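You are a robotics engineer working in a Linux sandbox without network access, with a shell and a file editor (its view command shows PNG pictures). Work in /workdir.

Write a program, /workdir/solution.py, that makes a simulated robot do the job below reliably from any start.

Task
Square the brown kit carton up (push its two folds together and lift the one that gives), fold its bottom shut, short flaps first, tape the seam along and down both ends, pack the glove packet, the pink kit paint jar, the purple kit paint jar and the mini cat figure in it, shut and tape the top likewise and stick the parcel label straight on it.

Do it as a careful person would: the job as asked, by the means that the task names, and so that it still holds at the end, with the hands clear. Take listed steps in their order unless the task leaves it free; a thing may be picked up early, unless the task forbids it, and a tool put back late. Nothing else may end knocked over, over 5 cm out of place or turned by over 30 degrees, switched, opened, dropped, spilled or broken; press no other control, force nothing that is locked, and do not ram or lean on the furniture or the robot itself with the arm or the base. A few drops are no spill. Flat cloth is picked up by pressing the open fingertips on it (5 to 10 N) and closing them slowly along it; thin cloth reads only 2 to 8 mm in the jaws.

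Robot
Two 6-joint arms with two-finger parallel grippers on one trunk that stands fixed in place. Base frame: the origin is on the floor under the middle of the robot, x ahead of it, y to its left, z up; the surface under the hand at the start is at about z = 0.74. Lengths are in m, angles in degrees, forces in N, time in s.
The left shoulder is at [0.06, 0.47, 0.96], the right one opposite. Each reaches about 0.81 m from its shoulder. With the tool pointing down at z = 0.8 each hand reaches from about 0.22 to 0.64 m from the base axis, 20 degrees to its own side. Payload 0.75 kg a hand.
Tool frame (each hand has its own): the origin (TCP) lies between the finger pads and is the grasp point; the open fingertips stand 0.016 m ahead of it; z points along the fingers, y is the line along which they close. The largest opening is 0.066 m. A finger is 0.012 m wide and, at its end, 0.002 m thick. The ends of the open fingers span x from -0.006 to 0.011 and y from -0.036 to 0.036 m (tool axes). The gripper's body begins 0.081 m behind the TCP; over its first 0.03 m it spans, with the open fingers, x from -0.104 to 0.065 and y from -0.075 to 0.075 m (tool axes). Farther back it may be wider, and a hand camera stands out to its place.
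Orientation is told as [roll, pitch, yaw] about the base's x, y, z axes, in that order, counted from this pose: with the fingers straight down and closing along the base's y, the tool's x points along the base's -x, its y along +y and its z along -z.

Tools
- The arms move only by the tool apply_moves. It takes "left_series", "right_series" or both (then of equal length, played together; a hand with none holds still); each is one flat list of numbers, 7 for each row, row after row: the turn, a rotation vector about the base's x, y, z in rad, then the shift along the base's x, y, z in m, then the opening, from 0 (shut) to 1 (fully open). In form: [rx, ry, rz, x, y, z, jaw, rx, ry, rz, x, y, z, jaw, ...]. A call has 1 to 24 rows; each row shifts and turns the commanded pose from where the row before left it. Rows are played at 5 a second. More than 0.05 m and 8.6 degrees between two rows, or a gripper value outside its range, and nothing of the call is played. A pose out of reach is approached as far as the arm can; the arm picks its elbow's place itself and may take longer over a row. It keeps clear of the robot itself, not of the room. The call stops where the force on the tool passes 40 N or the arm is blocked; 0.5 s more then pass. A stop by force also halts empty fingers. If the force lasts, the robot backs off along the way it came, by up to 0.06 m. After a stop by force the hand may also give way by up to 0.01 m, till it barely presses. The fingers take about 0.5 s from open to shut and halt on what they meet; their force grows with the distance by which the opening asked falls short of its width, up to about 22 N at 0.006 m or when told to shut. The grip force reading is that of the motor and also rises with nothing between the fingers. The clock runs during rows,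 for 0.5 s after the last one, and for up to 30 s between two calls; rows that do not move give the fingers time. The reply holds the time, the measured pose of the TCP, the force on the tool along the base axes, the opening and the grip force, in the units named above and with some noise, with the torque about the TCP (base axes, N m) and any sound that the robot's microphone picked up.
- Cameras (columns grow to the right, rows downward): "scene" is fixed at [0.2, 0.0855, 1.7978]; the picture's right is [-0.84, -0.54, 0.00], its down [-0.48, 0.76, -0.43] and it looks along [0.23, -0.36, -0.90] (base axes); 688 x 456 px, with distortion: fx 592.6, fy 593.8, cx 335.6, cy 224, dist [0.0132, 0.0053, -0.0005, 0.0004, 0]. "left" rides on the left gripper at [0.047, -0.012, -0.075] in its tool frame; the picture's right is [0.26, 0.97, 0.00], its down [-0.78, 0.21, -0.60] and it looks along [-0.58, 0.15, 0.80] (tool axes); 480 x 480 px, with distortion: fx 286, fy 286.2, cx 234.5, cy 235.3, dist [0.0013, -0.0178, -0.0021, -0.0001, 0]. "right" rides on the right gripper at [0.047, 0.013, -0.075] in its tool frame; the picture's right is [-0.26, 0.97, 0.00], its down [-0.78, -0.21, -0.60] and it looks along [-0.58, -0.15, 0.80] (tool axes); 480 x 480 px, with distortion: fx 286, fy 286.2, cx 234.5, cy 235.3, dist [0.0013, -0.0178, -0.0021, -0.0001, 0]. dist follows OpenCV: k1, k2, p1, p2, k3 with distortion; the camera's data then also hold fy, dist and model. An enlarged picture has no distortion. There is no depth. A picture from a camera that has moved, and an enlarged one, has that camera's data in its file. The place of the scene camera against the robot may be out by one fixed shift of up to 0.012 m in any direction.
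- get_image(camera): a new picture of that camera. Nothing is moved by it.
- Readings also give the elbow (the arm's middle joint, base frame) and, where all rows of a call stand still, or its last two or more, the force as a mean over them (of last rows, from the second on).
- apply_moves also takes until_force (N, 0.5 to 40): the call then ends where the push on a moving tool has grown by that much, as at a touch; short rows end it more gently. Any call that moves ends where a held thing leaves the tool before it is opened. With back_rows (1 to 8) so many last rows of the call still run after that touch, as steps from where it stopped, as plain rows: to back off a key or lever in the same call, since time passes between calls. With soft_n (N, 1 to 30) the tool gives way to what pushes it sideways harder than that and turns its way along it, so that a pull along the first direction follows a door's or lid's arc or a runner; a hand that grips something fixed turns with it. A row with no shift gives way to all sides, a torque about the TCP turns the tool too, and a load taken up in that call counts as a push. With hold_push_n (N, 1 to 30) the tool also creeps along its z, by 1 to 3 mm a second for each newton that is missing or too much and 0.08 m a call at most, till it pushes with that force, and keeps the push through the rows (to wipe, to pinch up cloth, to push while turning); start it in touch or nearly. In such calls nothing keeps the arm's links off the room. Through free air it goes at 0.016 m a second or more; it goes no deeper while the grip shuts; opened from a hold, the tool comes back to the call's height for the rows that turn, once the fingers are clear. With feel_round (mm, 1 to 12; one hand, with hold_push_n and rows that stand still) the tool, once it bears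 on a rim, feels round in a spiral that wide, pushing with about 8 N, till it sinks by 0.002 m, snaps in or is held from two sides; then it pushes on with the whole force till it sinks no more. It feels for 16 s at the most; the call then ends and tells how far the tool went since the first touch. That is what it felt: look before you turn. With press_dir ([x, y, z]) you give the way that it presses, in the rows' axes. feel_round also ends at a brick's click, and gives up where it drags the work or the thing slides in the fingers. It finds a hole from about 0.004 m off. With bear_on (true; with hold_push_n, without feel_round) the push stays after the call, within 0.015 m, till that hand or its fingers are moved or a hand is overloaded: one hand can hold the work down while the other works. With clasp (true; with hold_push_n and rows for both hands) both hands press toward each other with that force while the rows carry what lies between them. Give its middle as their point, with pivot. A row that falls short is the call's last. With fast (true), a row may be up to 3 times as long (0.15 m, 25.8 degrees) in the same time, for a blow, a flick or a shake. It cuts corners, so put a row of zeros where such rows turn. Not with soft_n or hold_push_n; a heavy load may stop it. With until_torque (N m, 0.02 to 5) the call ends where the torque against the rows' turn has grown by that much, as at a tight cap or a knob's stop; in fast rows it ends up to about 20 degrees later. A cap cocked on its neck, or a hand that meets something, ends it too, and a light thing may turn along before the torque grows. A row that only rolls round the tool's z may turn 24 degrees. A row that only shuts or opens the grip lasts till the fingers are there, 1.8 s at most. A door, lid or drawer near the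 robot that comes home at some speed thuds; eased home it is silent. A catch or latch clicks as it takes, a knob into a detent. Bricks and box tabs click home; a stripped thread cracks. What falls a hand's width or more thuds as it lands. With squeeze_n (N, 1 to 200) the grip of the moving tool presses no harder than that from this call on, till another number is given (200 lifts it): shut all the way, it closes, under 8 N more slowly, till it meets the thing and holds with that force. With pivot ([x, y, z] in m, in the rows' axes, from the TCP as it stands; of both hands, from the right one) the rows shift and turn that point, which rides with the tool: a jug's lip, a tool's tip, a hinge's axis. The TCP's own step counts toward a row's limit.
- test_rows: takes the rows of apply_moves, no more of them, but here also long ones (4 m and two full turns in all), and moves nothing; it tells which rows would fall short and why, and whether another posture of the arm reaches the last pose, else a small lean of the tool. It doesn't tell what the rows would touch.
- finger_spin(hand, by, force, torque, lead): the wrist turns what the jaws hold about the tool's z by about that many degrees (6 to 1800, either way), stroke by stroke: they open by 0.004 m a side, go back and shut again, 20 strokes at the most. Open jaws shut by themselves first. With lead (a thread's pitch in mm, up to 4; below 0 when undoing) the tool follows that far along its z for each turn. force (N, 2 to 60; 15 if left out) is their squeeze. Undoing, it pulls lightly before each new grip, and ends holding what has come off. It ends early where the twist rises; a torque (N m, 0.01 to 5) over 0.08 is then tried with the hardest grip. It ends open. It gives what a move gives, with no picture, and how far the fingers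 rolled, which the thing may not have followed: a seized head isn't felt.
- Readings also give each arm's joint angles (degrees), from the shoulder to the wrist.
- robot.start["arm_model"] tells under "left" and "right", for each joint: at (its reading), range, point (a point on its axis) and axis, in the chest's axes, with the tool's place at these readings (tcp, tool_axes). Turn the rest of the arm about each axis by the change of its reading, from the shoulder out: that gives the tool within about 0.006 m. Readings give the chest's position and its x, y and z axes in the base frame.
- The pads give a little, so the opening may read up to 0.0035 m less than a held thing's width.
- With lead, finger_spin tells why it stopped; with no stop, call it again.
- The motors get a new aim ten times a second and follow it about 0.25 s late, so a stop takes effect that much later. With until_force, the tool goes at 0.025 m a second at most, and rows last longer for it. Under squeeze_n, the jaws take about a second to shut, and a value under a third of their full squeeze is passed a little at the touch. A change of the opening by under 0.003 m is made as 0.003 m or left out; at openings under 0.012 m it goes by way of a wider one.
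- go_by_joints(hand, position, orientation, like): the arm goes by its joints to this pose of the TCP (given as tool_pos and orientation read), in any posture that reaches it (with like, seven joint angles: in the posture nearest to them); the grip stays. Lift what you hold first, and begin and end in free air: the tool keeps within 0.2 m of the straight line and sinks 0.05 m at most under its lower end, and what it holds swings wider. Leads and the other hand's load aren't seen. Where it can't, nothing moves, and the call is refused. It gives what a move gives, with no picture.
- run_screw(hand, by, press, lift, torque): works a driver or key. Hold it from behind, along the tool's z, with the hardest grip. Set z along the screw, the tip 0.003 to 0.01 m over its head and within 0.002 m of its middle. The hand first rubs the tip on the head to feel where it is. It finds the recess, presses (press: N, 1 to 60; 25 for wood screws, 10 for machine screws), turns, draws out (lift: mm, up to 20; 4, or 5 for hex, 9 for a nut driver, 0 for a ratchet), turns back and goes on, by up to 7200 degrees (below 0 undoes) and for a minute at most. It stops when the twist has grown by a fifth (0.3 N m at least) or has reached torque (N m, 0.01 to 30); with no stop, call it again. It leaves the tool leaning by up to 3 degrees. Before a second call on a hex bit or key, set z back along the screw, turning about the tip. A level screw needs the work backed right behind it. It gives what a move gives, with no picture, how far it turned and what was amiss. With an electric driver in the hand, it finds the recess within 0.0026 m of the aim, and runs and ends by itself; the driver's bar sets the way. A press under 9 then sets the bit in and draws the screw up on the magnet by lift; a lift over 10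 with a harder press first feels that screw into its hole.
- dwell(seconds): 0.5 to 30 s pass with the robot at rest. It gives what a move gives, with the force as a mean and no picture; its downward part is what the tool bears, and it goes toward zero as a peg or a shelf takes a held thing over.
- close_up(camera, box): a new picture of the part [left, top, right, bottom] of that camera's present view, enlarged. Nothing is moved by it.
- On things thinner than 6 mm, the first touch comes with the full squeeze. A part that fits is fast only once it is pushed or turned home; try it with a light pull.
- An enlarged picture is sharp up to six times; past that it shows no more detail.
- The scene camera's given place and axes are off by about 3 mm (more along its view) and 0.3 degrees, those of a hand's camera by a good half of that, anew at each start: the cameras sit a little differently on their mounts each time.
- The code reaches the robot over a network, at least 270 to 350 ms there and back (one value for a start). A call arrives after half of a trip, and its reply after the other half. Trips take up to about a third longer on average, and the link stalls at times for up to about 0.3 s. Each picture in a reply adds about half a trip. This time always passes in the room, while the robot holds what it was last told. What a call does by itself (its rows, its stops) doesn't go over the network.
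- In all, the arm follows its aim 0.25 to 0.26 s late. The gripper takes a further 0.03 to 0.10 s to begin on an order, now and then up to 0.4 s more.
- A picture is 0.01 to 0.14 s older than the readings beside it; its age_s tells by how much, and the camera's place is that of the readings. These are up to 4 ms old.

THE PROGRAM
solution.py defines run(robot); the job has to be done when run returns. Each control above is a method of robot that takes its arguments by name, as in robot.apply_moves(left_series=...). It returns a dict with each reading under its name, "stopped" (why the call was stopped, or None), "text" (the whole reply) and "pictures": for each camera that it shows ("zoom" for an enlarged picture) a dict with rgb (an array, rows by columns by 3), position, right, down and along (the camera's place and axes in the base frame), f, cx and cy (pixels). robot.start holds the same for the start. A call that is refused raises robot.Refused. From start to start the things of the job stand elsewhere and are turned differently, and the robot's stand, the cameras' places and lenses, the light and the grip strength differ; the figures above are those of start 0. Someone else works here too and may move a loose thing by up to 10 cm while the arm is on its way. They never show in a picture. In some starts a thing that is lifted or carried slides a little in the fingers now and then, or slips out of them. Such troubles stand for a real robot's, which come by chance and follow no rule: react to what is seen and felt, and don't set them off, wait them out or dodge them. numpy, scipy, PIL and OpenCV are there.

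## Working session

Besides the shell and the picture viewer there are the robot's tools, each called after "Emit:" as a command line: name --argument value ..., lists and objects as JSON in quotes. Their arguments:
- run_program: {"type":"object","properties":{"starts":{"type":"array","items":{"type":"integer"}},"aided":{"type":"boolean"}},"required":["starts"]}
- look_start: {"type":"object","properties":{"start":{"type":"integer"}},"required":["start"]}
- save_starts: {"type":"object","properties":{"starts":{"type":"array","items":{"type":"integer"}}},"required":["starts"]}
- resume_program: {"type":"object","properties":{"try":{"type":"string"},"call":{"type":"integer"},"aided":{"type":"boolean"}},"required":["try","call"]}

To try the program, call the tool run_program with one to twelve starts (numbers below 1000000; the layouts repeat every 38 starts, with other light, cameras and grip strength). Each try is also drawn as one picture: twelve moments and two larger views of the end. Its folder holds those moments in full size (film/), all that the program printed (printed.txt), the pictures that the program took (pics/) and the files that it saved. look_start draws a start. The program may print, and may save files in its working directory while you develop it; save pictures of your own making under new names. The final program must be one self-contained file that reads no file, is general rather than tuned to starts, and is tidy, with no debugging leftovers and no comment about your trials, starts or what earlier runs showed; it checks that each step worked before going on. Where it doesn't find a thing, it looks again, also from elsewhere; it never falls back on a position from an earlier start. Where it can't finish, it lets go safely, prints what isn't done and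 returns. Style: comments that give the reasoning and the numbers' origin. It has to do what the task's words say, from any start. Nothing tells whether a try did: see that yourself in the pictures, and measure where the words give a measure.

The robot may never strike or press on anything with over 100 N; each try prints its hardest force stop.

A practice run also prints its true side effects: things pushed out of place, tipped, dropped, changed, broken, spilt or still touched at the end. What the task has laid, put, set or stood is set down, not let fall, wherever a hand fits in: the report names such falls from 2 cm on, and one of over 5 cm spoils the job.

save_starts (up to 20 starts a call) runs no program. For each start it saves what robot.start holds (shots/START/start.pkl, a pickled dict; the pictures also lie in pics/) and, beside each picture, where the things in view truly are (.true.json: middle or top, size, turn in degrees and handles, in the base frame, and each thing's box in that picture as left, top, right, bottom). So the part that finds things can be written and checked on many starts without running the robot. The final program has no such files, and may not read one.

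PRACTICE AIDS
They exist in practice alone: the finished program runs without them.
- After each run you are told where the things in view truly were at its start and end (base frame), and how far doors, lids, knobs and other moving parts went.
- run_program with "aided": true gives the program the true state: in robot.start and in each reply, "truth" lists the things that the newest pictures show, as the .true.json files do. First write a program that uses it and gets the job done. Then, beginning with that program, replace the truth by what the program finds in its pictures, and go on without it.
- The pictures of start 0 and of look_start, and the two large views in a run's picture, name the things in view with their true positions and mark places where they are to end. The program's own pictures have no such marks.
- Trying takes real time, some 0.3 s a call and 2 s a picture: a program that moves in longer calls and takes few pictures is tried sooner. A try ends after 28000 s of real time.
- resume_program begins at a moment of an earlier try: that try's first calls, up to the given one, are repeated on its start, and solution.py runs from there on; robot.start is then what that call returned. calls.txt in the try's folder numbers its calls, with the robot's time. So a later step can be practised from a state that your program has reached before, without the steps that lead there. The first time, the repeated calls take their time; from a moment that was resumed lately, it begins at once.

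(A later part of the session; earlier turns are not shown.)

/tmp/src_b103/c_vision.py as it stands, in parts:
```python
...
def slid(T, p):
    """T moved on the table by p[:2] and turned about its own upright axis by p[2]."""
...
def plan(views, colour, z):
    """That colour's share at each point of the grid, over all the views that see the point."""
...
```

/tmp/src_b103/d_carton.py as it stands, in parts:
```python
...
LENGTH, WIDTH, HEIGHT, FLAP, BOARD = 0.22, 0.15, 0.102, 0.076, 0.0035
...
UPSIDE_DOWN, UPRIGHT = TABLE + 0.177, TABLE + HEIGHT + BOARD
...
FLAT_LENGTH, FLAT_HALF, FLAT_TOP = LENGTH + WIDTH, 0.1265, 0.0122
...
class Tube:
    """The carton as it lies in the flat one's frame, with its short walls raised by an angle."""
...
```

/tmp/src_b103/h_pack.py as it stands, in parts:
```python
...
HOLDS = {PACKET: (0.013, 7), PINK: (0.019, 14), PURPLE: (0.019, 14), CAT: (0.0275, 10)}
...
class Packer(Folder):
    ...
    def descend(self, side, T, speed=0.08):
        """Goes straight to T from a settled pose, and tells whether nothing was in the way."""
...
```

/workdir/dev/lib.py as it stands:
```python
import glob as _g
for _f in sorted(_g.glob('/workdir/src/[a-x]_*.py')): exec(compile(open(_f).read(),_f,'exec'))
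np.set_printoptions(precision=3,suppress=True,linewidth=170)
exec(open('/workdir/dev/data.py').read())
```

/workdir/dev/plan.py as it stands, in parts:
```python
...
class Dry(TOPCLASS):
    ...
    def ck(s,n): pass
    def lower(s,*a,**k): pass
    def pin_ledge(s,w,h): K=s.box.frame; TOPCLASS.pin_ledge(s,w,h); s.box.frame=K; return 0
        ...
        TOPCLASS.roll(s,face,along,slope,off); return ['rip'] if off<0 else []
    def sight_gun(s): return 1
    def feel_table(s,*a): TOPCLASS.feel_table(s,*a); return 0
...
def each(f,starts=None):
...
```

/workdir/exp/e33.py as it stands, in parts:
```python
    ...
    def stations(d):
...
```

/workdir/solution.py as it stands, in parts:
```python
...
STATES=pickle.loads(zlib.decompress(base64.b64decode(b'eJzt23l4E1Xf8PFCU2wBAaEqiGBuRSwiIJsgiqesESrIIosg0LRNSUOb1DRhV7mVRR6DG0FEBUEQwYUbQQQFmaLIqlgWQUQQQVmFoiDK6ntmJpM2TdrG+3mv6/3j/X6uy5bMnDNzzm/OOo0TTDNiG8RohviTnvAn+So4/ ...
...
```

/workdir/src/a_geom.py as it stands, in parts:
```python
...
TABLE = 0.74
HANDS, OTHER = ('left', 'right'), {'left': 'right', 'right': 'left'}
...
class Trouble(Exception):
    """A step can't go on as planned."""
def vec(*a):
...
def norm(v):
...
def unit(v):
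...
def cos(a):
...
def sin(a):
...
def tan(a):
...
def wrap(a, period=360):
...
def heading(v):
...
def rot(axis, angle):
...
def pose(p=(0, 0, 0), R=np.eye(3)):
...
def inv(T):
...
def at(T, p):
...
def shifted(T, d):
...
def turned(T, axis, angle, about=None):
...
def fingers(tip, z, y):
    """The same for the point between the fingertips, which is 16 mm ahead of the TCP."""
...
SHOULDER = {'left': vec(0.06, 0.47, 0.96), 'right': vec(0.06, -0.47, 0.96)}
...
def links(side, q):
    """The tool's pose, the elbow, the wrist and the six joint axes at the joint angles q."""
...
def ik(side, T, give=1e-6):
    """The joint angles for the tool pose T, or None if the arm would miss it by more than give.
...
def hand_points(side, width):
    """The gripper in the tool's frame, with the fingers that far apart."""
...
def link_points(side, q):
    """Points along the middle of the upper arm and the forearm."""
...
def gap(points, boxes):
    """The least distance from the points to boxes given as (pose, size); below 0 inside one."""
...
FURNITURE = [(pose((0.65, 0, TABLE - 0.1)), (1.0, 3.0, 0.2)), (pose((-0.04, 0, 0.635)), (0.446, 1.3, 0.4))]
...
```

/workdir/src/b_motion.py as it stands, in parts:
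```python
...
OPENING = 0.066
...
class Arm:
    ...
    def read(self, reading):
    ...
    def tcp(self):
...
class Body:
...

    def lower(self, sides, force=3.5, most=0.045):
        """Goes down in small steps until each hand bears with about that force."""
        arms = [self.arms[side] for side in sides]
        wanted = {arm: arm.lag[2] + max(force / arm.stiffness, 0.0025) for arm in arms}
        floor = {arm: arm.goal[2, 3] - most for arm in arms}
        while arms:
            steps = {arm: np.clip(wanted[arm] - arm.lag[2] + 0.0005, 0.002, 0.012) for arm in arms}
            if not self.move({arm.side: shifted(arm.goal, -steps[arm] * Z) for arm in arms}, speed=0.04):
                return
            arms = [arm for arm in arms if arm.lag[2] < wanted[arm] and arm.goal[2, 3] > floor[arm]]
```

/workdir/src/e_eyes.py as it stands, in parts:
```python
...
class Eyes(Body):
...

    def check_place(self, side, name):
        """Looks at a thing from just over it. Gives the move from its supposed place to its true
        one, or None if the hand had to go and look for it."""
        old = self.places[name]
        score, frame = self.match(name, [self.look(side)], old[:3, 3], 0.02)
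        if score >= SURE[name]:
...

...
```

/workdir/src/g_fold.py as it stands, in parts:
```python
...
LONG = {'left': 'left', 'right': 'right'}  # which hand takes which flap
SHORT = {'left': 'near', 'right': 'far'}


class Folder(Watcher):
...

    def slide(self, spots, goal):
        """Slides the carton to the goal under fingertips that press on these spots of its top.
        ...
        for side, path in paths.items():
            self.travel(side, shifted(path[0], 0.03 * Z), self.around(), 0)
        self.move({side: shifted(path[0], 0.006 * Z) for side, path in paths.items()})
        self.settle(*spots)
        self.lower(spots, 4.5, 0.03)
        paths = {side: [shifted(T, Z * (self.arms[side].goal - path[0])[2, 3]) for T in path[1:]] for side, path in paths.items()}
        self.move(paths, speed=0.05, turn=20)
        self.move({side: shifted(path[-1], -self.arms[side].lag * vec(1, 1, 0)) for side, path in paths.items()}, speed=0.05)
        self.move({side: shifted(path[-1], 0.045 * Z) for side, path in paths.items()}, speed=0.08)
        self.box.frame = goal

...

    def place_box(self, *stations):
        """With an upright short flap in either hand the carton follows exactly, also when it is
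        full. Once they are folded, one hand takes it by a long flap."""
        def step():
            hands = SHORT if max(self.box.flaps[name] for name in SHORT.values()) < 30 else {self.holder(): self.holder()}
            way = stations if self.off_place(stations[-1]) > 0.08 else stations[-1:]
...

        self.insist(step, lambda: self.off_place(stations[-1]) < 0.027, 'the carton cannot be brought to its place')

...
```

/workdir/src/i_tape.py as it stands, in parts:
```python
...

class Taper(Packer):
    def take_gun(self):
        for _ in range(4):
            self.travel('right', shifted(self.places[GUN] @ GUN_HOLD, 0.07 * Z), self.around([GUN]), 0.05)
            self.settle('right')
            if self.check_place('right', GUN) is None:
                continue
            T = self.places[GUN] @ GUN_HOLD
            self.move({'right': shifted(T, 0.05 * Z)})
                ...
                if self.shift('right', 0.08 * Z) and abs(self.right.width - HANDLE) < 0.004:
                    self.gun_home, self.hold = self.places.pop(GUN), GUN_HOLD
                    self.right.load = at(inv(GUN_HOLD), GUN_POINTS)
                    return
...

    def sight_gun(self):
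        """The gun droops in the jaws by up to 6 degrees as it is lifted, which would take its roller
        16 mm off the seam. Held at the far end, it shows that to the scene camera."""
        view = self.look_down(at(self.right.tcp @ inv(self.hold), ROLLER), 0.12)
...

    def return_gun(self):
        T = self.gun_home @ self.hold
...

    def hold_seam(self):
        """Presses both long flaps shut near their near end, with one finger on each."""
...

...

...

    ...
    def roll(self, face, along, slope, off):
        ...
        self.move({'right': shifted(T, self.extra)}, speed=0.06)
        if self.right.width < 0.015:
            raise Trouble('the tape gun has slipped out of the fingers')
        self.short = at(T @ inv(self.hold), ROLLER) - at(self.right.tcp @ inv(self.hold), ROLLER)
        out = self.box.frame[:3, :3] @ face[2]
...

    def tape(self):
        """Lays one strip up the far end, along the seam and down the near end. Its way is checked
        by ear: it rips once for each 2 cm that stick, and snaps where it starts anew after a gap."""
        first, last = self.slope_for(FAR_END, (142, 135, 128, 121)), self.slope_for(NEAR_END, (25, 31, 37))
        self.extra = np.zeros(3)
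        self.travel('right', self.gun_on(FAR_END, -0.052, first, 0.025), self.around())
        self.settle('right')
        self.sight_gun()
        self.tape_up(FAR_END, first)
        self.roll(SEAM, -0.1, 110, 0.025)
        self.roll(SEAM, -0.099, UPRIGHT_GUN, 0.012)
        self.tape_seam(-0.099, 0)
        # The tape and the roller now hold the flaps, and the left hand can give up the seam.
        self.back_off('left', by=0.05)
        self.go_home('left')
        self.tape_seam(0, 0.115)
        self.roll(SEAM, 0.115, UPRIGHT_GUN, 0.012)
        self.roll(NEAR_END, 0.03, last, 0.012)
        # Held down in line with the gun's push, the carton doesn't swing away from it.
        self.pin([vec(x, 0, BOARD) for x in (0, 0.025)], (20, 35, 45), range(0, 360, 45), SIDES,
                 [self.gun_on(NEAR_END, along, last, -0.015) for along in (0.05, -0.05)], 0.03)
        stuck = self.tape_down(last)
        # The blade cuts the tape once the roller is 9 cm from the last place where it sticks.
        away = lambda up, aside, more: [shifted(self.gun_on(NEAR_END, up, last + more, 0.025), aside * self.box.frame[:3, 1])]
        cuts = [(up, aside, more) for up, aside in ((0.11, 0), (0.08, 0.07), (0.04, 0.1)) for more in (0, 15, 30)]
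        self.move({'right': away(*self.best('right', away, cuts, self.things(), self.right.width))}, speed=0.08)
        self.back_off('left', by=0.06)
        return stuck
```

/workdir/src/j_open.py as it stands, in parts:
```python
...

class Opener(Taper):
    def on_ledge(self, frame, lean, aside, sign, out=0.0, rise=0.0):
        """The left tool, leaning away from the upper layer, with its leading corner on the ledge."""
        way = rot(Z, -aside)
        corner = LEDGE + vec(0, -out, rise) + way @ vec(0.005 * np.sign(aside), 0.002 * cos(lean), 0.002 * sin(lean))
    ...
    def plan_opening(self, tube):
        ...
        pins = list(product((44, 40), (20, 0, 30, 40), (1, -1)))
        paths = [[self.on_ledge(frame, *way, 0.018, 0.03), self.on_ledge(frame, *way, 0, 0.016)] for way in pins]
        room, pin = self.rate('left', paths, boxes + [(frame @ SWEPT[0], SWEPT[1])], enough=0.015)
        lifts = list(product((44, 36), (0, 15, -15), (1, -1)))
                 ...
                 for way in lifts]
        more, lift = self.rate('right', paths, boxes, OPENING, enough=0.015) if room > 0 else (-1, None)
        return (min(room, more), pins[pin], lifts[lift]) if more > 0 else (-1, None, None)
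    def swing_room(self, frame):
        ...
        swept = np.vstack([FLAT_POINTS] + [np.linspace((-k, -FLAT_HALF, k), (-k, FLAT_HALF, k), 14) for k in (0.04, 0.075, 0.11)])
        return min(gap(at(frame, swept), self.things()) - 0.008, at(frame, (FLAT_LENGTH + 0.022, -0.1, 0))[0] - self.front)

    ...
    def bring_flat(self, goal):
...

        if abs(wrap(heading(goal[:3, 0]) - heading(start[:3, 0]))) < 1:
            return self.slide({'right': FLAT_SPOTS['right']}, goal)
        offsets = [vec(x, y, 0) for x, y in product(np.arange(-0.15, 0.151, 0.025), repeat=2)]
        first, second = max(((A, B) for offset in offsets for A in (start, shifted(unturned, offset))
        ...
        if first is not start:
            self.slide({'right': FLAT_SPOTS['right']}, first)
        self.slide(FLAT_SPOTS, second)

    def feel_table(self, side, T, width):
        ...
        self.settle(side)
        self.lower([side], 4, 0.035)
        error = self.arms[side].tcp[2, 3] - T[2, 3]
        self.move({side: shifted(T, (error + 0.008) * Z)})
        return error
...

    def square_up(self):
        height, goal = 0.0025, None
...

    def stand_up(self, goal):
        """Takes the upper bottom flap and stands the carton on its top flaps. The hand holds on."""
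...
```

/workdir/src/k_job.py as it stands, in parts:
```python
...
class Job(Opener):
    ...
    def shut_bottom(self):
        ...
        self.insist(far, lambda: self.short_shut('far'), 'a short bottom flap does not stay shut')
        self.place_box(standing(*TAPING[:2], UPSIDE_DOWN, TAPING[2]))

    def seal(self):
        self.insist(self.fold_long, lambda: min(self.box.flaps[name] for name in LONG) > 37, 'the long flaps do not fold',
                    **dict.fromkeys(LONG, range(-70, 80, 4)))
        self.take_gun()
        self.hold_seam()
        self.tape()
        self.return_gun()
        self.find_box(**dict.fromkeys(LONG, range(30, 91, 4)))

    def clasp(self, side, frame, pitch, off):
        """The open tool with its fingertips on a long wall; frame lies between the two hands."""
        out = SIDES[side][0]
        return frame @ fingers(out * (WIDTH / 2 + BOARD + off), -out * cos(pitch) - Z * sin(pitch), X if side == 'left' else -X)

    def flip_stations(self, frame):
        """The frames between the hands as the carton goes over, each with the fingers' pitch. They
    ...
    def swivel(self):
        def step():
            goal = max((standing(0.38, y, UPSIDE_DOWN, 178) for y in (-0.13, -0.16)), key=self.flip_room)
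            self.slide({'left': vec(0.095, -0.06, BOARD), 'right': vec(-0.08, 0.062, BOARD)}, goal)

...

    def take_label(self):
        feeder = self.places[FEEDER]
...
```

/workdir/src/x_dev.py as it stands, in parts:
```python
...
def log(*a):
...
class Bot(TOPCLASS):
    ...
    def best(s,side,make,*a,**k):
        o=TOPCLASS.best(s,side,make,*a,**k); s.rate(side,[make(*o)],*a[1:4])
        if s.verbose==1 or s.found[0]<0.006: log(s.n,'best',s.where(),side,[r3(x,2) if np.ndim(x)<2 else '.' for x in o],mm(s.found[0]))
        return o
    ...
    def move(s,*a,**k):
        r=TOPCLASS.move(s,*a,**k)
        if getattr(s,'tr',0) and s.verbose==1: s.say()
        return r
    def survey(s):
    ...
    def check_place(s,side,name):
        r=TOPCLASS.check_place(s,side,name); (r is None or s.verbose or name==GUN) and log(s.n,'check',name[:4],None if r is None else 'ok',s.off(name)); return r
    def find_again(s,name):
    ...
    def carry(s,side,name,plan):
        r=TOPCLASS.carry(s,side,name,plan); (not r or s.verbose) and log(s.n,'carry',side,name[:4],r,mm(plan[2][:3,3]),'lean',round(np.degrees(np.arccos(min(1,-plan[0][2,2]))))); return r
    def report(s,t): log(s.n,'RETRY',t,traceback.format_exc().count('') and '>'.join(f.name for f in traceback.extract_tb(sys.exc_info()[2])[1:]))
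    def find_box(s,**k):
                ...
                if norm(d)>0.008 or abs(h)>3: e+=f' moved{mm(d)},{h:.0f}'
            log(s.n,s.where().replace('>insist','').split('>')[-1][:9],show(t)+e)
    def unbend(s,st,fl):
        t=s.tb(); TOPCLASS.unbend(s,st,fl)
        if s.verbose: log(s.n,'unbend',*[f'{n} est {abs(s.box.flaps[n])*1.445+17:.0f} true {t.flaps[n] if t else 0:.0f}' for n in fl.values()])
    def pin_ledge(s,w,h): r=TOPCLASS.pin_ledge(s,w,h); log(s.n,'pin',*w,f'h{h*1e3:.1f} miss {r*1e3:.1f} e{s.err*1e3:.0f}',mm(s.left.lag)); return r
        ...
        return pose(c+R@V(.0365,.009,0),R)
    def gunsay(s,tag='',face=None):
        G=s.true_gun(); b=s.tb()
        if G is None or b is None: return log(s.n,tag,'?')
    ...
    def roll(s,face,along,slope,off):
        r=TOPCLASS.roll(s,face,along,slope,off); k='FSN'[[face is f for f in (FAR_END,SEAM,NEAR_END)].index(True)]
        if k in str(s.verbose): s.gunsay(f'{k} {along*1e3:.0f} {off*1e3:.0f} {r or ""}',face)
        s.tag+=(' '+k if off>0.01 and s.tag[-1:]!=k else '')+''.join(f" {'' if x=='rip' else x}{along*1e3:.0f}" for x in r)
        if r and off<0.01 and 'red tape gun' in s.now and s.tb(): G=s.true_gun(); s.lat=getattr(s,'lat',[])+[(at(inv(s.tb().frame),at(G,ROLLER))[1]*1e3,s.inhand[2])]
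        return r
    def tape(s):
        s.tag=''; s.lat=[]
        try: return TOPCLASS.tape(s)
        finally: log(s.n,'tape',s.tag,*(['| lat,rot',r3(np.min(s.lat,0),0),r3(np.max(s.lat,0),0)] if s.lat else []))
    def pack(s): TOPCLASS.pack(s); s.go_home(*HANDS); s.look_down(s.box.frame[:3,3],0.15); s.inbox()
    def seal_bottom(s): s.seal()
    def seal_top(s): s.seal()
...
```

```bash
cd /workdir; grep -h "sight" runs/*/log.txt | cut -d' ' -f3- | tr '\n' ';'; python3 - <<'EOF'
def sub(f,a,b,n=1):
    s=open(f).read(); assert a in s,(f,a); open(f,'w').write(s.replace(a,b) if n==0 else s.replace(a,b,n))
def cut(f,a,b,new):
    s=open(f).read(); i=s.index(a); j=s.index(b,i) if b else len(s); open(f,'w').write(s[:i]+new+s[j:])
open('dev/ed.py','w').write('''def sub(f,a,b,n=1):
    s=open(f).read(); assert a in s,(f,a); open(f,'w').write(s.replace(a,b) if n==0 else s.replace(a,b,n))
def cut(f,a,b,new):
    s=open(f).read(); i=s.index(a); j=s.index(b,i) if b else len(s); open(f,'w').write(s[:i]+new+s[j:])
A,B,C,D,E,F,G,H,I,J,K,X_='src/a_geom.py src/b_motion.py src/c_vision.py src/d_carton.py src/e_eyes.py src/f_sight.py src/g_fold.py src/h_pack.py src/i_tape.py src/j_open.py src/k_job.py src/x_dev.py'.split()
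''')
exec(open('dev/ed.py').read())
sub(I,'''class Taper(Packer):
    def take_gun(self):
''','''class Taper(Packer):
    gun_home = None  # where the gun has to go back to, while it is away from there

    def take_gun(self):
        if GUN not in self.places:  # it has slipped out of the fingers
            self.places[GUN] = self.gun_lost
            self.find_again(GUN)
''')
sub(I,"                    self.gun_home, self.hold = self.places.pop(GUN), GUN_HOLD\n","""                    place, self.hold = self.places.pop(GUN), turned(GUN_HOLD, Y, -3)
                    self.gun_home = place if self.gun_home is None else self.gun_home
""")
sub(I,'''        """The gun droops in the jaws by up to 6 degrees as it is lifted, which would take its roller
        16 mm off the seam. Held at the far end, it shows that to the scene camera."""''','''        """The gun droops in the jaws by 1 to 6 degrees as it is lifted, and each degree takes its
        roller 3 mm aside. Held at the far end, it mostly shows that to the scene camera."""''')
cut(I,'    def return_gun','    def hold_seam','''    def check_gun(self):
        if self.right.width < 0.015:
            self.right.load = np.zeros((0, 3))
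            place = self.right.tcp @ inv(self.hold)
            self.gun_lost = standing(*place[:2, 3], self.gun_home[2, 3], heading(place[:3, 0]))
            raise Trouble('the tape gun has slipped out of the fingers')

    def return_gun(self):
        T = self.gun_home @ self.hold
        self.travel('right', shifted(T, 0.07 * Z), self.around())
        self.check_gun()
        self.settle('right')
        self.move({'right': shifted(T, -0.002 * Z)}, speed=0.04)
        self.grip('right', 0.05, rest=2)
        self.right.load = np.zeros((0, 3))
        self.places[GUN], self.gun_home = self.gun_home, None
        self.shift('right', 0.07 * Z)

    def withdraw(self):
        if len(self.right.load) and self.gun_home is not None:
            self.move({'right': shifted(self.right.tcp, 0.06 * Z)}, speed=0.06)
            self.let_go('left')
            self.go_home('left')
            self.return_gun()
        super().withdraw()

''')
sub(I,'''        if self.right.width < 0.015:
            raise Trouble('the tape gun has slipped out of the fingers')
        self.short''','''        self.check_gun()
        self.short''')
cut(I,'    def tape(self)',"        self.roll(SEAM, 0.115, UPRIGHT_GUN, 0.012)",'''    def tape(self):
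        """Lays one strip up the far end, along the seam and down the near end; if only the last
        failed before, it begins on the seam. Its way is checked by ear: it rips once for each 2 cm
        that stick, and snaps where it starts anew after a gap."""
        first, last = self.slope_for(FAR_END, (142, 135, 128, 121)), self.slope_for(NEAR_END, (25, 31, 37))
        self.extra = np.zeros(3)
        self.travel('right', self.gun_on(FAR_END, -0.052, first, 0.025), self.around())
        self.check_gun()
        self.settle('right')
        self.sight_gun()
        self.heard = []
        if self.seam_holds():
            self.travel('right', self.gun_on(SEAM, 0.04, UPRIGHT_GUN, 0.025), self.around())
            self.tape_seam(0.04, 0.115)
        else:
            self.hold_seam()
            self.tape_up(FAR_END, first)
            self.roll(SEAM, -0.1, 110, 0.025)
            self.roll(SEAM, -0.099, UPRIGHT_GUN, 0.012)
            self.tape_seam(-0.099, 0)
            # The tape and the roller now hold the flaps, and the left hand can give up the seam.
            self.back_off('left', by=0.05)
            self.go_home('left')
            self.tape_seam(0, 0.115)
            self.taped.add('seam')
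''')
sub(I,"        stuck = self.tape_down(last)\n","        if self.tape_down(last):\n            self.taped.add('near end')\n")
sub(I,"        return stuck\n",'''
    def seam_holds(self):
        return 'seam' in self.taped and min(self.box.flaps[name] for name in LONG) > 80
''')
cut(K,'    def seal(self)','    def clasp','''    def seal(self):
        def step():
            self.place_box(taping, within=0.04)
            self.take_gun()
            if not sealed():
                self.tape()
            self.return_gun()

        taping, self.taped = standing(*TAPING[:2], self.box.frame[2, 3], TAPING[2]), set()
        sealed = lambda: self.seam_holds() and 'near end' in self.taped
        self.insist(lambda: (self.place_box(taping), self.fold_long()), lambda: min(self.box.flaps[name] for name in LONG) > 37,
                    'the long flaps do not fold', **dict.fromkeys(LONG, range(-70, 80, 4)))
        self.insist(step, lambda: sealed() and self.gun_home is None, 'the tape does not hold', 4, **dict.fromkeys(LONG, range(30, 91, 4)))

''')
sub(K,"        self.place_box(standing(*TAPING[:2], UPSIDE_DOWN, TAPING[2]))\n","")
sub(K,"            self.slide({'left': vec(0.095, -0.06, BOARD), 'right': vec(-0.08, 0.062, BOARD)}, goal)","            self.slide(TOP_SPOTS, goal)")
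sub(G,"SHORT = {'left': 'near', 'right': 'far'}\n","SHORT = {'left': 'near', 'right': 'far'}\nTOP_SPOTS = {'left': vec(0.095, -0.06, BOARD), 'right': vec(-0.08, 0.062, BOARD)}  # by the corners, where the walls bear\n")
sub(G,"def place_box(self, *stations):","def place_box(self, *stations, within=0.027):")
sub(G,"< 0.027, 'the carton cannot","< within, 'the carton cannot")
sub(G,'''one hand takes it by a long flap."""
        def step():
''','''one hand takes it by a long flap, and when it is shut it is slid."""
        def step():
            if min(self.box.flaps[name] for name in LONG) > 75:
                return self.slide(TOP_SPOTS, stations[-1])
''')
sub(E,"    def check_place(self, side, name):","    def check_place(self, side, name):")
sub(E,"self.match(name, [self.look(side)], old[:3, 3], 0.02)","self.match(name, [self.look(side) if side else self.look_down(old[:3, 3], 0.13)], old[:3, 3], 0.02)")
sub(E,'"""Looks at a thing from just over it. Gives','"""Looks at a thing from the hand just over it, or else the scene camera. Gives')
cut(K,'    def take_label',None,'''    def on_label(self, frame, tilt, sign, aside, hanging):
        """The left tool on the free end of a label that runs along the frame's y. A hanging label
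        follows the pads, so the fingers are then turned aside within their plane."""
        T = frame @ fingers(0 * X, Y * cos(tilt) - Z * sin(tilt), sign * Z)
        return turned(T, sign * T[:3, 1] if hanging else Z, aside, frame[:3, 3])

    def take_label(self):
        """Peels the label off by the end that juts out, and holds it over the carton."""
        def path(*way):
            T = self.on_label(self.places[FEEDER] @ pose((0, 0.016 - LABEL_LENGTH / 2, 0)), *way, False)
            return [shifted(T, -0.045 * T[:3, 2]), T]

        for _ in range(4):
            ways, boxes = [list(product((20, 30), (1, -1), [aside])) for aside in (0, -20, 20, -40, 40, -60)], self.around([FEEDER])
            ways = max(ways, key=lambda some: self.rate('left', [path(*way) for way in some], boxes, 0.025, enough=0.008)[0])
            way = self.best('left', path, ways, boxes, 0.025)
            self.travel('left', path(*way)[0], self.around(), 0.025)
            if self.check_place(None, FEEDER) is None:
                continue
            self.move({'left': path(*way)[0]})
            self.settle('left')
            self.descend('left', path(*way)[1], 0.04)
            self.grip('left', 0, rest=3, squeeze_n=200)
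            self.shift('left', 0.06 * (Z - self.places[FEEDER][:3, 1]), speed=0.04)
            self.shift('left', 0.08 * Z)
            self.label_hold = way[1:]
            self.travel('left', self.laying(32, 20, up=0.04), self.around())
            feeder = self.places[FEEDER][:3, 3]
            if self.match(FEEDER, [self.look_down(feeder, 0.13)], feeder, 0.02)[0] < SURE[FEEDER]:
                return
        raise Trouble('the label does not come off its feeder')

    def laying(self, angle, tilt, radius=0.096, up=0.0, back=0.0):
        """The left tool with the label rising at that angle from where its far end belongs."""
        tip = LABEL_SPOT + vec(radius * cos(angle) + back - LABEL_LENGTH / 2, 0, radius * sin(angle) + 0.003 + up)
        return self.on_label(self.box.frame @ standing(*tip, 90), tilt, *self.label_hold, True)

    def stick_label(self):
        """The label hangs by 35 degrees, so its far end touches first and it is laid down about that.
        The right hand holds it while the left one draws its finger from the glue, and presses it on."""
        def dab(lean, aside, turn, x, rise):
            return self.box.frame @ fingers(LABEL_SPOT + vec(x, 0, rise), -(Z + Y * tan(lean) - X * tan(aside)), rot(Z, turn) @ X)

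        self.settle('left')
        self.move({'left': [self.laying(*step) for step in ((32, 20, 0.094), (20, 22, 0.095), (10, 24), (1, 26))]}, speed=0.035)
        way = self.best('right', lambda *way: [dab(*way, -0.02, 0.04), dab(*way, -0.02, 0.015)],
                        product((10, 25, 35), (0, 15, 30), range(0, 360, 45)), self.around(LONG))
        self.travel('right', dab(*way, -0.02, 0.03), self.around(), 0)
        self.settle('right')
        self.move({'right': dab(*way, -0.02, -0.008)}, speed=0.04)
        self.grip('left', 0.012, rest=2)
        self.move({'left': [self.laying(1, 26, up=0.007, back=back) for back in (0.012, 0.03)]}, speed=0.02)
        self.move({'left': self.laying(1, 26, up=0.03, back=0.09)})
        presses = [(x, rise) for x in (0.015, 0.045, -0.045) for rise in (0.015, -0.008, 0.015)]
        self.move({'right': [dab(*way, *spot) for spot in [(-0.02, 0.015)] + presses + [(-0.045, 0.05)]]}, speed=0.04)
        self.find_box()
''')
sub(X_,"    def seal_bottom",'''    def stick_label(s):
        TOPCLASS.stick_label(s); t=s.now.get('parcel label'); K=s.tb().frame; log(s.n,'LABEL',t and (mm(at(inv(K)@s.gauge,t['centre'])),round(wrap(t['yaw']+heading(s.gauge[:3,0])-heading(K[:3,0])+90,180)-90*0),t['tilt']))
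    def seal_bottom''')
EOF
cat > exp/f3.py <<'EOF'
def run(robot):
    b=Bot(robot,STATES); b.steps(*ALL)
EOF
sed -i "s/def sight_gun(s): return 1/def sight_gun(s): return 1\n    def match(s,*a): return 0,None\n    def look_down(s,*a): pass\n    def tape_down(s,*a): TOPCLASS.tape_down(s,*a); return True/" dev/plan.py; sed -i "s/int(re.findall(r'-?\\\\d+\$',n)\[0\])<8/int(re.findall(r'-?\\\\d+\$',n)[0])<5/" /tmp/p4.py; OMP_NUM_THREADS=1 python3 /tmp/p4.py 1 3 14 17 21 30 32 37
```

```text
0.81 droop 5.8 true 7.0;0.09 droop -0.0 true 4.6;0.75 droop 2.2 true 3.3;0.69 droop 2.8 true 2.8;0.79 droop 1.3 true 2.5;0.78 droop 2.2 true 2.8;0.71 droop 3.0 true 3.7;0.70 droop 1.0 true 2.4;1   [544 calls 2858 rows 16s]
3   [491 calls 2428 rows 13s]
14   [560 calls 2910 rows 15s]
17   [535 calls 2680 rows 13s]
21   [528 calls 2629 rows 14s]
30 pinch.r18 plan_s.l16 plan_s.l5 pinch.l30 plan_s.r7 pinch.r30 plan_s.l16 plan_s.r16 pinch.r30 hold_s.l30 pin.l11 tape.r30 slide.l23 slide.r30 plan_s.l22 plan_s.r30 pinch.l30 pinch.r30 l:glo8 l:pin16 l:pur16 l:cat8 pinch.l30 pinch.r30 pinch.l30 plan_s.r14 plan_s.r16 plan_s.l7 plan_s.r8 pinch.l30 hold_s.l30 pin.l11 tape.r30 take_l.l19 TROUBLE the left hand cannot reach [ 0.38 -0.11  0.95] in take_label>travel [485 calls 2256 rows 12s]
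32   [595 calls 3172 rows 15s]
37 slide.r30 slide.l22 slide.r30 TROUBLE the left hand cannot reach [ 0.3  -0.12  0.76] in square_up>pin_ledge>pin_ledge>feel_table>feel_table>move [67 calls 415 rows 5s]
```

```bash
cd /workdir; for s in 0 1 2 4 5 6 8 12 35; do echo "== $s"; grep -E "square_up|pin " runs/103_start$s/log.txt | sed 's/square_up//; s/, 7[34][0-9]\]/]/; s/, /,/g' | cut -c1-90 | head -$([ $s = 0 ] && echo 5 || echo 14); done
```

```text
== 0
160  [457,-73] h-104.6 a2.0 d[-25,6],10
174  [480,-68] h-113.1 a2.0 d[-2,11],2
188  [480,-76] h-113.9 a2.0 d[-2,3],1
203  [479,-73] h-113.4 a2.0 d[-3,6],2
217  [480,-72] h-113.4 a2.0 d[-2,7],2
== 1
168  [553,-63] h-118.2 a2.0 d[25,-15],-7
191  [512,-45] h-112.4 a2.0 d[9,3],-1
206  [500,-45] h-110.4 a2.0 d[-3,3],1
215  [531,-48] h-112.1 a2.0 d[3,0],-1
219 !!  ["left  out of reach: row 2 (row 2: the arm would meet the robot's body; short by 
230 pin 44 20 1 h2.5 miss 3.4 e2 [5,-5,19]
233  [526,-43] h-112.3 a2.0 d[-16,10],-0
238 !!  ["left  out of reach: row 1 (row 1: the arm would meet the robot's body; short by 
249 pin 44 20 1 h1.0 miss -1.3 e7 [7,0,14]
254 !!  row 1 (right ) at 40 N  >lift_fold>feel_table>lower
281  [538,-41] h-113.1 a2.0 d[1,6],-1
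299 pin 44 0 1 h1.0 miss -0.7 e-2 [5,-1,15]
332  [549,-41] h-113.5 a79.5 d[2,3],-0
== 2
95  [576,68] h-111.2 a2.0 d[153,-6],-44
110  [416,74] h-66.8 a2.0 d[-6,-1],-0
127 pin 40 40 1 h2.5 miss 0.2 e1 [3,-3,7]
162  [431,158] h-74.4 a13.8 d[9,82],-8
TROUBLE  Trouble('the right hand has no room') square_up>bring_flat>slide>best>best 
== 4
89 !!  ["left  out of reach: row 1 (row 1: the arm would meet the robot's body; short by 0
90 !!  ["left  out of reach: row 2 (row 2: the arm would meet the robot's body; short by 0
101 pin 44 0 1 h2.5 miss -0.6 e7 [5,-4,16]
108 !!  row 1 (right ) at 42 N  >lift_fold>feel_table>lower
135  [543,-88] h-121.1 a2.0 d[17,-2],-3
158  [511,-22] h-103.5 a2.0 d[10,-1],-2
175 pin 44 20 1 h2.5 miss 0.4 e-1 [3,-5,14]
207  [525,-22] h-103.0 a90.0 d[4,2],1
== 5
101  [497,-32] h-100.1 a2.0 d[-4,4],1
117 pin 44 20 1 h2.5 miss -0.6 e-2 [5,-4,13]
151  [508,-31] h-101.4 a82.9 d[2,3],-1
== 6
50  [499,-7] h-102.2 a2.0 d[-2,-1],-1
67 pin 44 20 1 h2.5 miss -0.8 e1 [0,-9,18]
101  [513,-5] h-101.8 a90.0 d[5,4],0
== 8
140  [452,-40] h-91.0 a2.0 d[-47,10],17
154  [474,-48] h-108.9 a2.0 d[0,2],-1
163  [527,-100] h-107.7 a2.0 d[3,-1],0
180 pin 44 40 1 h2.5 miss 0.5 e-3 [4,-6,16]
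214  [547,-103] h-108.7 a89.8 d[10,0],-1
== 12
111  [474,-41] h-107.9 a2.0 d[0,3],0
122  [527,-67] h-108.7 a2.0 d[3,3],-1
139 pin 44 30 1 h2.5 miss -0.7 e-0 [5,-4,15]
171  [541,-64] h-108.7 a89.6 d[5,6],-0
== 35
66  [491,6] h-88.8 a2.0 d[-1,-1],1
83 pin 44 30 1 h2.5 miss -1.7 e1 [3,-5,13]
117  [503,7] h-90.4 a80.7 d[4,1],-2
```

```bash
cd /workdir; grep -h "robot's body" runs/*/log.txt runs/*/printed.txt 2>/dev/null | cut -c1-230 | head -8; cat > /tmp/p7.py <<'EOF'
exec(open('/workdir/dev/plan.py').read())
b=Dry(4)
for K,way in ((standing(.526,-.086,TABLE,-118),(44,0,1)),(standing(.531,-.048,TABLE,-112.1),(44,20,1)),(standing(.526,-.043,TABLE,-112.3),(44,20,1)),(standing(.538,-.041,TABLE,-113.1),(44,0,1)),(standing(.511,-.022,TABLE,-103.5),(44,20,1)),(standing(.497,-.032,TABLE,-100),(44,20,1)),(standing(.527,-.1,TABLE,-107.7),(44,40,1)),(standing(.527,-.067,TABLE,-108.7),(44,30,1))):
    T=b.on_ledge(K,*way,0.024,-BOARD); q=ik('left',T); L=links('left',q); P_=at(T,hand_points('left',0))
    print(r3(q,0),'wrist',mm(L[2]),'elbow',mm(L[1]),'min x',mm(P_[P_[:,0].argmin()]),'gap',mm(gap(P_,FURNITURE[1:])),mm(gap(link_points('left',q)[4:],FURNITURE[1:])))
EOF
python3 /tmp/p7.py
```

```text
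89 apply_moves !! None ["left hand out of reach, approached as far as the arm can: row 1 (row 1: the arm would meet the robot's body; short by 0.01 m and 0.0 degrees)"] square_up>pin_ledge>pin_ledge>feel_table
119 apply_moves !! None ["left hand out of reach, approached as far as the arm can: row 1 (row 1: the arm would meet the robot's body; short by 0.006 m and 0.0 degrees)"] square_up>pin_ledge>pin_ledge>feel_table>lower
219 !!  ["left  out of reach: row 2 (row 2: the arm would meet the robot's body; short by 0.004 m and 0.0 degrees)"] square_up>pin_ledge>feel_table>lower
238 !!  ["left  out of reach: row 1 (row 1: the arm would meet the robot's body; short by 0.006 m and 0.0 degrees)"] square_up>pin_ledge>feel_table>lower
89 !!  ["left  out of reach: row 1 (row 1: the arm would meet the robot's body; short by 0.007 m and 1.0 degrees)"] square_up>pin_ledge>feel_table>settle
90 !!  ["left  out of reach: row 2 (row 2: the arm would meet the robot's body; short by 0.005 m and 0.0 degrees)"] square_up>pin_ledge>feel_table>lower
[75, 60, 62, -55, 38, -5] wrist [205, -55, 897] elbow [138, 190, 1056] min x [175, -67, 876] gap 4 66
[70, 54, 76, -63, 22, -7] wrist [232, -9, 897] elbow [154, 208, 1088] min x [190, -100, 835] gap 7 79
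[71, 53, 78, -67, 21, -4] wrist [227, -3, 897] elbow [152, 210, 1093] min x [185, -93, 835] gap 2 76
[73, 58, 67, -58, 39, 2] wrist [216, -37, 897] elbow [144, 197, 1070] min x [186, -52, 876] gap 23 70
[73, 56, 71, -61, 31, -2] wrist [210, -29, 897] elbow [141, 200, 1079] min x [178, -37, 876] gap 0 67
[75, 60, 62, -55, 37, -5] wrist [197, -57, 897] elbow [133, 189, 1056] min x [166, -68, 876] gap -2 63
[69, 63, 57, -24, 19, -59] wrist [262, -48, 897] elbow [167, 196, 1044] min x [198, -123, 835] gap 15 100
[70, 57, 68, -50, 19, -26] wrist [243, -27, 897] elbow [159, 203, 1071] min x [191, -111, 835] gap 8 86
```

```bash
cd /workdir; python3 - <<'EOF'
exec(open('dev/ed.py').read())
sub(J,"boxes + [(frame @ SWEPT[0], SWEPT[1])], enough=0.015)","boxes + [(frame @ SWEPT[0], SWEPT[1]), PLATFORM], enough=0.015)")
sub(J,"\n\n\nclass Opener","\n# The hand goes 25 mm lower than it is checked at, so the arms' platform is taken that much higher.\nPLATFORM = shifted(FURNITURE[1][0], 0.025 * Z), FURNITURE[1][1]\n\n\nclass Opener")
sub(J,"self.on_ledge(frame, *way, 0.018, 0.03), self.on_ledge(frame, *way, 0, 0.016)]","self.on_ledge(frame, *way, out, 0.016) for out in (0, 0.024)]")
EOF
cat > /tmp/p2.py <<'EOF'
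exec(open('/workdir/dev/plan.py').read())
def f(b):
    for n in list(HOLDS): b.places.pop(n)
    def best():
        try: G=b.opening_place()
        except Trouble: return -9,'none'
        r=b.plan_opening(Tube(G)); return min(r[0],b.swing_room(G)),f"{mm(r[0])}/{mm(b.swing_room(G))} {mm(at(G,LEDGE)[:2])} {heading(G[:3,0]):.0f} {r[1]}"
    r,s=best(); P_=dict(b.places)
    if r<0.011:
        s+=f' F{mm(P_[FEEDER][:2,3])} L{mm(P_[LEAFLET][:2,3])} G{mm(P_[GUN][:2,3])} fr{b.front:.3f}'
        for n in (FEEDER,GUN,LEAFLET): b.places={k:v for k,v in P_.items() if k!=n}; s+=f' -{n[:4]} {mm(best()[0])}'
        return s
    return 'ok'
each(f)
EOF
OMP_NUM_THREADS=1 python3 /tmp/p2.py | sed 's/\[0 calls 0 rows//' | grep -v ' ok '
```

```text
0  9/20 [342, -160] -115 (44, 20, -1) F[599, 48] L[670, -367] G[447, -579] fr0.224 -labe 15 -tape 9 -leaf 9  4s]
3  15/-19 [381, -115] -85 (44, 30, 1) F[515, -9] L[665, -233] G[567, -651] fr0.224 -labe 13 -tape -19 -leaf -19  8s]
16  15/11 [381, -85] -101 (44, 20, 1) F[413, 189] L[659, -100] G[453, -492] fr0.180 -labe 12 -tape 13 -leaf 15  9s]
17  15/-9 [381, -145] -115 (44, 20, 1) F[527, 53] L[680, -250] G[520, -640] fr0.250 -labe 15 -tape -9 -leaf -9  8s]
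21  9/26 [342, -130] -115 (40, 0, -1) F[589, 99] L[718, -248] G[488, -548] fr0.224 -labe 15 -tape 15 -leaf 9  7s]
27  6/12 [355, -190] -115 (44, 40, 1) F[544, 45] L[680, -250] G[520, -640] fr0.250 -labe 15 -tape 6 -leaf 6  3s]
28  12/-19 [368, -85] -115 (44, 0, 1) F[512, 186] L[660, -139] G[477, -423] fr0.228 -labe -19 -tape 15 -leaf -19  40s]
29  9/4 [329, -160] -115 (44, 20, -1) F[431, 119] L[655, -349] G[465, -574] fr0.224 -labe 4 -tape 4 -leaf 15  18s]
30  14/-20 [368, -85] -87 (44, 20, 1) F[474, 6] L[622, -345] G[499, -690] fr0.228 -labe 10 -tape -20 -leaf -19  11s]
31  7/24 [342, -160] -101 (44, 20, -1) F[427, 132] L[645, -251] G[556, -671] fr0.228 -labe 10 -tape 7 -leaf 15  11s]
32  9/26 [342, -145] -108 (44, 20, -1) F[545, 103] L[693, -319] G[479, -681] fr0.224 -labe 14 -tape 9 -leaf 15  12s]
33  6/12 [355, -190] -115 (44, 40, 1) F[544, 45] L[680, -250] G[520, -640] fr0.250 -labe 15 -tape 6 -leaf 6  3s]
34  10/-13 [355, -85] -94 (40, 0, 1) F[582, 225] L[600, -240] G[585, -550] fr0.232 -labe -13 -tape -13 -leaf 15  18s]
37  7/25 [342, -145] -101 (44, 20, -1) F[594, 123] L[656, -230] G[545, -589] fr0.220 -labe 14 -tape 7 -leaf 15  13s]
```

```bash
cd /workdir; python3 - <<'EOF'
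exec(open('dev/ed.py').read())
sub(J,"more, lift = self.rate('right', paths, boxes, OPENING, enough=0.015) if room > 0 else (-1, None)","""more, lift = self.rate('right', paths, boxes + [PLATFORM], OPENING, enough=0.015) if room > 0 else (-1, None)
        # Close to its shoulder the right arm is too stiff to feel for the table.
        more = min(more, (norm((at(frame, (FLAT_LENGTH + 0.025, -0.1, 0)) - SHOULDER['right'])[:2]) - 0.2) / 3)""")
sub(J,"return min(gap(at(frame, swept), self.things()) - 0.008, at","return min(gap(at(frame, swept), self.things()) + 0.002, at")
cut(J,"        if abs(wrap(heading(goal[:3, 0]) - heading(start[:3, 0]))) < 1:","        offsets =",'''        def pull(goal):
            # From a spot ahead of its middle, the carton trails straight behind.
            ahead = unit(at(inv(start) @ goal, FLAT_MIDDLE) - FLAT_MIDDLE + 1e-9) * vec(0.03, 0.045, 0)
            self.slide({'right': FLAT_MIDDLE + ahead + FLAT_TOP * Z}, goal, rise)

        rise, self.box.angle = WIDTH * sin(self.box.angle - 2), 2  # the fingers press it flat again
        if abs(wrap(heading(goal[:3, 0]) - heading(start[:3, 0]))) < 1:
            return pull(goal)
''')
sub(J,"""            self.slide({'right': FLAT_SPOTS['right']}, first)
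        self.slide(FLAT_SPOTS, second)""","""            return pull(first)
        self.slide(FLAT_SPOTS, second, rise)""")
sub(J,"""        self.lower([side], 4, 0.035)
        error = self.arms[side].tcp[2, 3] - T[2, 3]
""","""        error = self.lower([side], 4, 0.035) - T[2, 3]
""")
cut(B,"    def lower",None,'''    def lower(self, sides, force=3.5, most=0.045):
        """Goes down in small steps until each hand bears with about that force. Gives the least
        height that was reached; after a stop the robot may have backed off from there."""
        arms = [self.arms[side] for side in sides]
        wanted = {arm: arm.lag[2] + max(force / arm.stiffness, 0.002) for arm in arms}
        floor, least = {arm: arm.goal[2, 3] - most for arm in arms}, arms[0].tcp[2, 3]
        while arms:
            steps = {arm: np.clip(wanted[arm] - arm.lag[2] + 0.0005, 0.002, 0.012) for arm in arms}
            free = self.move({arm.side: shifted(arm.goal, -steps[arm] * Z) for arm in arms}, speed=0.04)
            least = min(least, arms[0].tcp[2, 3])
            arms = [arm for arm in arms if free and arm.lag[2] < wanted[arm] and arm.goal[2, 3] > floor[arm]]
        return least


''')
cut(J,"    def square_up","    def stand_up",'''    def opening_room(self, frame):
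        return min(self.plan_opening(Tube(frame))[0], self.swing_room(frame), 0.012)

    def square_up(self):
        height, goal, slides = 0.0025, None, 0

        def step():
            nonlocal height, goal, slides
            room = self.opening_room(self.box.frame)
            if room < 0.012:
                goal = self.opening_place() if goal is None else goal
                # The longer it takes to get the carton there, the less room will do.
                if room < max(self.opening_room(goal) - 0.002 - 0.001 * slides, 0.001):
                    slides += 1
                    return self.bring_flat(goal)
            _, pin, lift = self.plan_opening(self.box)
            miss = self.pin_ledge(pin, height)
            if -0.002 < miss < 0.003:
                self.lift_fold(lift)
                self.back_off('right')
            else:
                height = np.clip(height - 0.0015 * np.sign(miss), -0.001, 0.006)
            self.back_off('left', by=0.06)

        self.insist(step, lambda: self.box.angle > 70, 'the carton does not open', 18)

''')
sub(G,"def slide(self, spots, goal):","def slide(self, spots, goal, rise=0.0):")
sub(G,"self.travel(side, shifted(path[0], 0.03 * Z), self.around(), 0)\n        self.move({side: shifted(path[0], 0.006 * Z) for side, path in paths.items()})\n        self.settle(*spots)\n",
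 "self.travel(side, shifted(path[0], (0.03 + rise) * Z), self.around(), 0)\n        self.settle(*spots)\n        self.move({side: shifted(path[0], 0.006 * Z) for side, path in paths.items()}, speed=0.08)\n")
sub(G,"""        self.move({side: shifted(path[-1], -self.arms[side].lag * vec(1, 1, 0)) for side, path in paths.items()}, speed=0.05)
        self.move({side: shifted(path[-1], 0.045 * Z) for side, path in paths.items()}, speed=0.08)
""","""        # The arms trail their aim, and the pads give by 3 mm.
        beyond = {side: 0.003 * unit((path[-1] - path[-2])[:3, 3] + 1e-9) - self.arms[side].lag * vec(1, 1, 0) for side, path in paths.items()}
        self.move({side: shifted(path[-1], beyond[side]) for side, path in paths.items()}, speed=0.05)
        self.move({side: shifted(path[-1], (0.045 + rise) * Z) for side, path in paths.items()}, speed=0.08)
""")
sub(X_,"            log(s.n,s.where().replace('>insist','').split('>')[-1][:9],show(t)+e)","            log(s.n,s.where().replace('>insist','').split('>')[-1][:9],re.sub(r', (7[34].|91.|84.)\\]',']',show(t)+e).replace(', ',','))")
sub(X_,"(r is None or s.verbose or name==GUN)","(r is None or s.verbose==1 or name in (GUN,FEEDER) and max(np.abs(s.off(name)) if s.off(name)!='?' else [0])>3)")
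sub(X_,"if s.verbose==1 or s.found[0]<0.006","if s.verbose==1 or s.found[0]<0.004")
sub(X_,"        if s.verbose: log(s.n,'unbend'","        if s.verbose==1: log(s.n,'unbend'")
sub(X_,"(not r or s.verbose)","(not r or s.verbose==1)")
sub(X_,"        try: return TOPCLASS.tape(s)\n        finally: log(s.n,'tape',s.tag,","        try: return TOPCLASS.tape(s)\n        finally: log(s.n,'tape',re.sub(r'(?<=\\d) (?=-?\\d)',',',s.tag),")
sub(X_,"        if k in str(s.verbose): s.gunsay(f'{k} {along*1e3:.0f} {off*1e3:.0f} {r or \"\"}',face)\n","        if k in str(s.verbose): s.gunsay(f'{k} {along*1e3:.0f} {off*1e3:.0f} {r or \"\"}',face)\n        s.gunsay(f'{k} {along*1e3:.0f} {off*1e3:.0f} {r or \"\"}',face,'rolls.txt')\n")
sub(X_,"def gunsay(s,tag='',face=None):\n","def gunsay(s,tag='',face=None,file='log.txt'):\n        log=lambda *a:print(*a,file=open(file,'a'))\n")
sub(X_,"        if getattr(s,'tr',0) and s.verbose==1: s.say()\n","        print(s.n,s.where(),*[f\"{h[0].upper()}{mm(s.arms[h].lag)}w{s.arms[h].width*1e3:.1f}\" for h in HANDS],show(s.tb()) if s.box else '',file=open('moves.txt','a'))\n")
EOF
sed -i 's/def lower(s,\*a,\*\*k): pass/def lower(s,sides,*a,**k): return s.arms[list(sides)[0]].tcp[2,3]-0.006/' dev/plan.py
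cat > /tmp/p8.py <<'EOF'
exec(open('/workdir/dev/plan.py').read())
def f(b):
    for n in list(HOLDS): b.places.pop(n)
    S=[]; sl=b.slide
    def slide(spots,goal,rise=0): S.append(len(spots)); sl(spots,goal,rise)
    b.slide=slide; b.square_up(); b.notes.clear(); G=b.box.frame
    return f"{S} {mm(b.opening_room(G))}"
each(f)
EOF
OMP_NUM_THREADS=1 python3 /tmp/p8.py | sed 's/\[[0-9]* calls.*//; s/slide.[lr][0-9]* //g' | tr '\n' ';'
```

```text
0  [1, 2, 1] 12 ;1  [1] 12 ;2  [1, 2] 12 ;3 TROUBLE the carton does not open in square_up>insist ;4  [1, 2] 12 ;5  [2] 12 ;6  [1] 12 ;7  [1, 2, 1] 12 ;8  [1, 2, 1] 12 ;9  [1] 12 ;10  [1] 12 ;11  [2, 1] 12 ;12  [1] 12 ;13  [1] 12 ;14  [1, 2, 1] 12 ;15  [1, 2, 1] 12 ;16  [2, 1] 12 ;17 TROUBLE the carton does not open in square_up>insist ;18  [1, 2] 12 ;19  [1, 2, 1] 12 ;20  [1] 12 ;21  [1, 2, 1] 12 ;22  [2] 12 ;23  [1, 2, 1] 12 ;24  [1] 12 ;25  [1] 12 ;26  [1] 12 ;27 TROUBLE the carton does not open in square_up>insist ;28 TROUBLE the carton does not open in square_up>insist ;29  [1, 1, 2, 1] 3 ;30 TROUBLE the carton does not open in square_up>insist ;31  [1, 2, 1] 9 ;32  [1, 2, 1] 9 ;33 TROUBLE the carton does not open in square_up>insist ;34 TROUBLE the carton does not open in square_up>insist ;35  [1] 12 ;36  [1] 12 ;37  [1, 2, 1] 9 ;
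```

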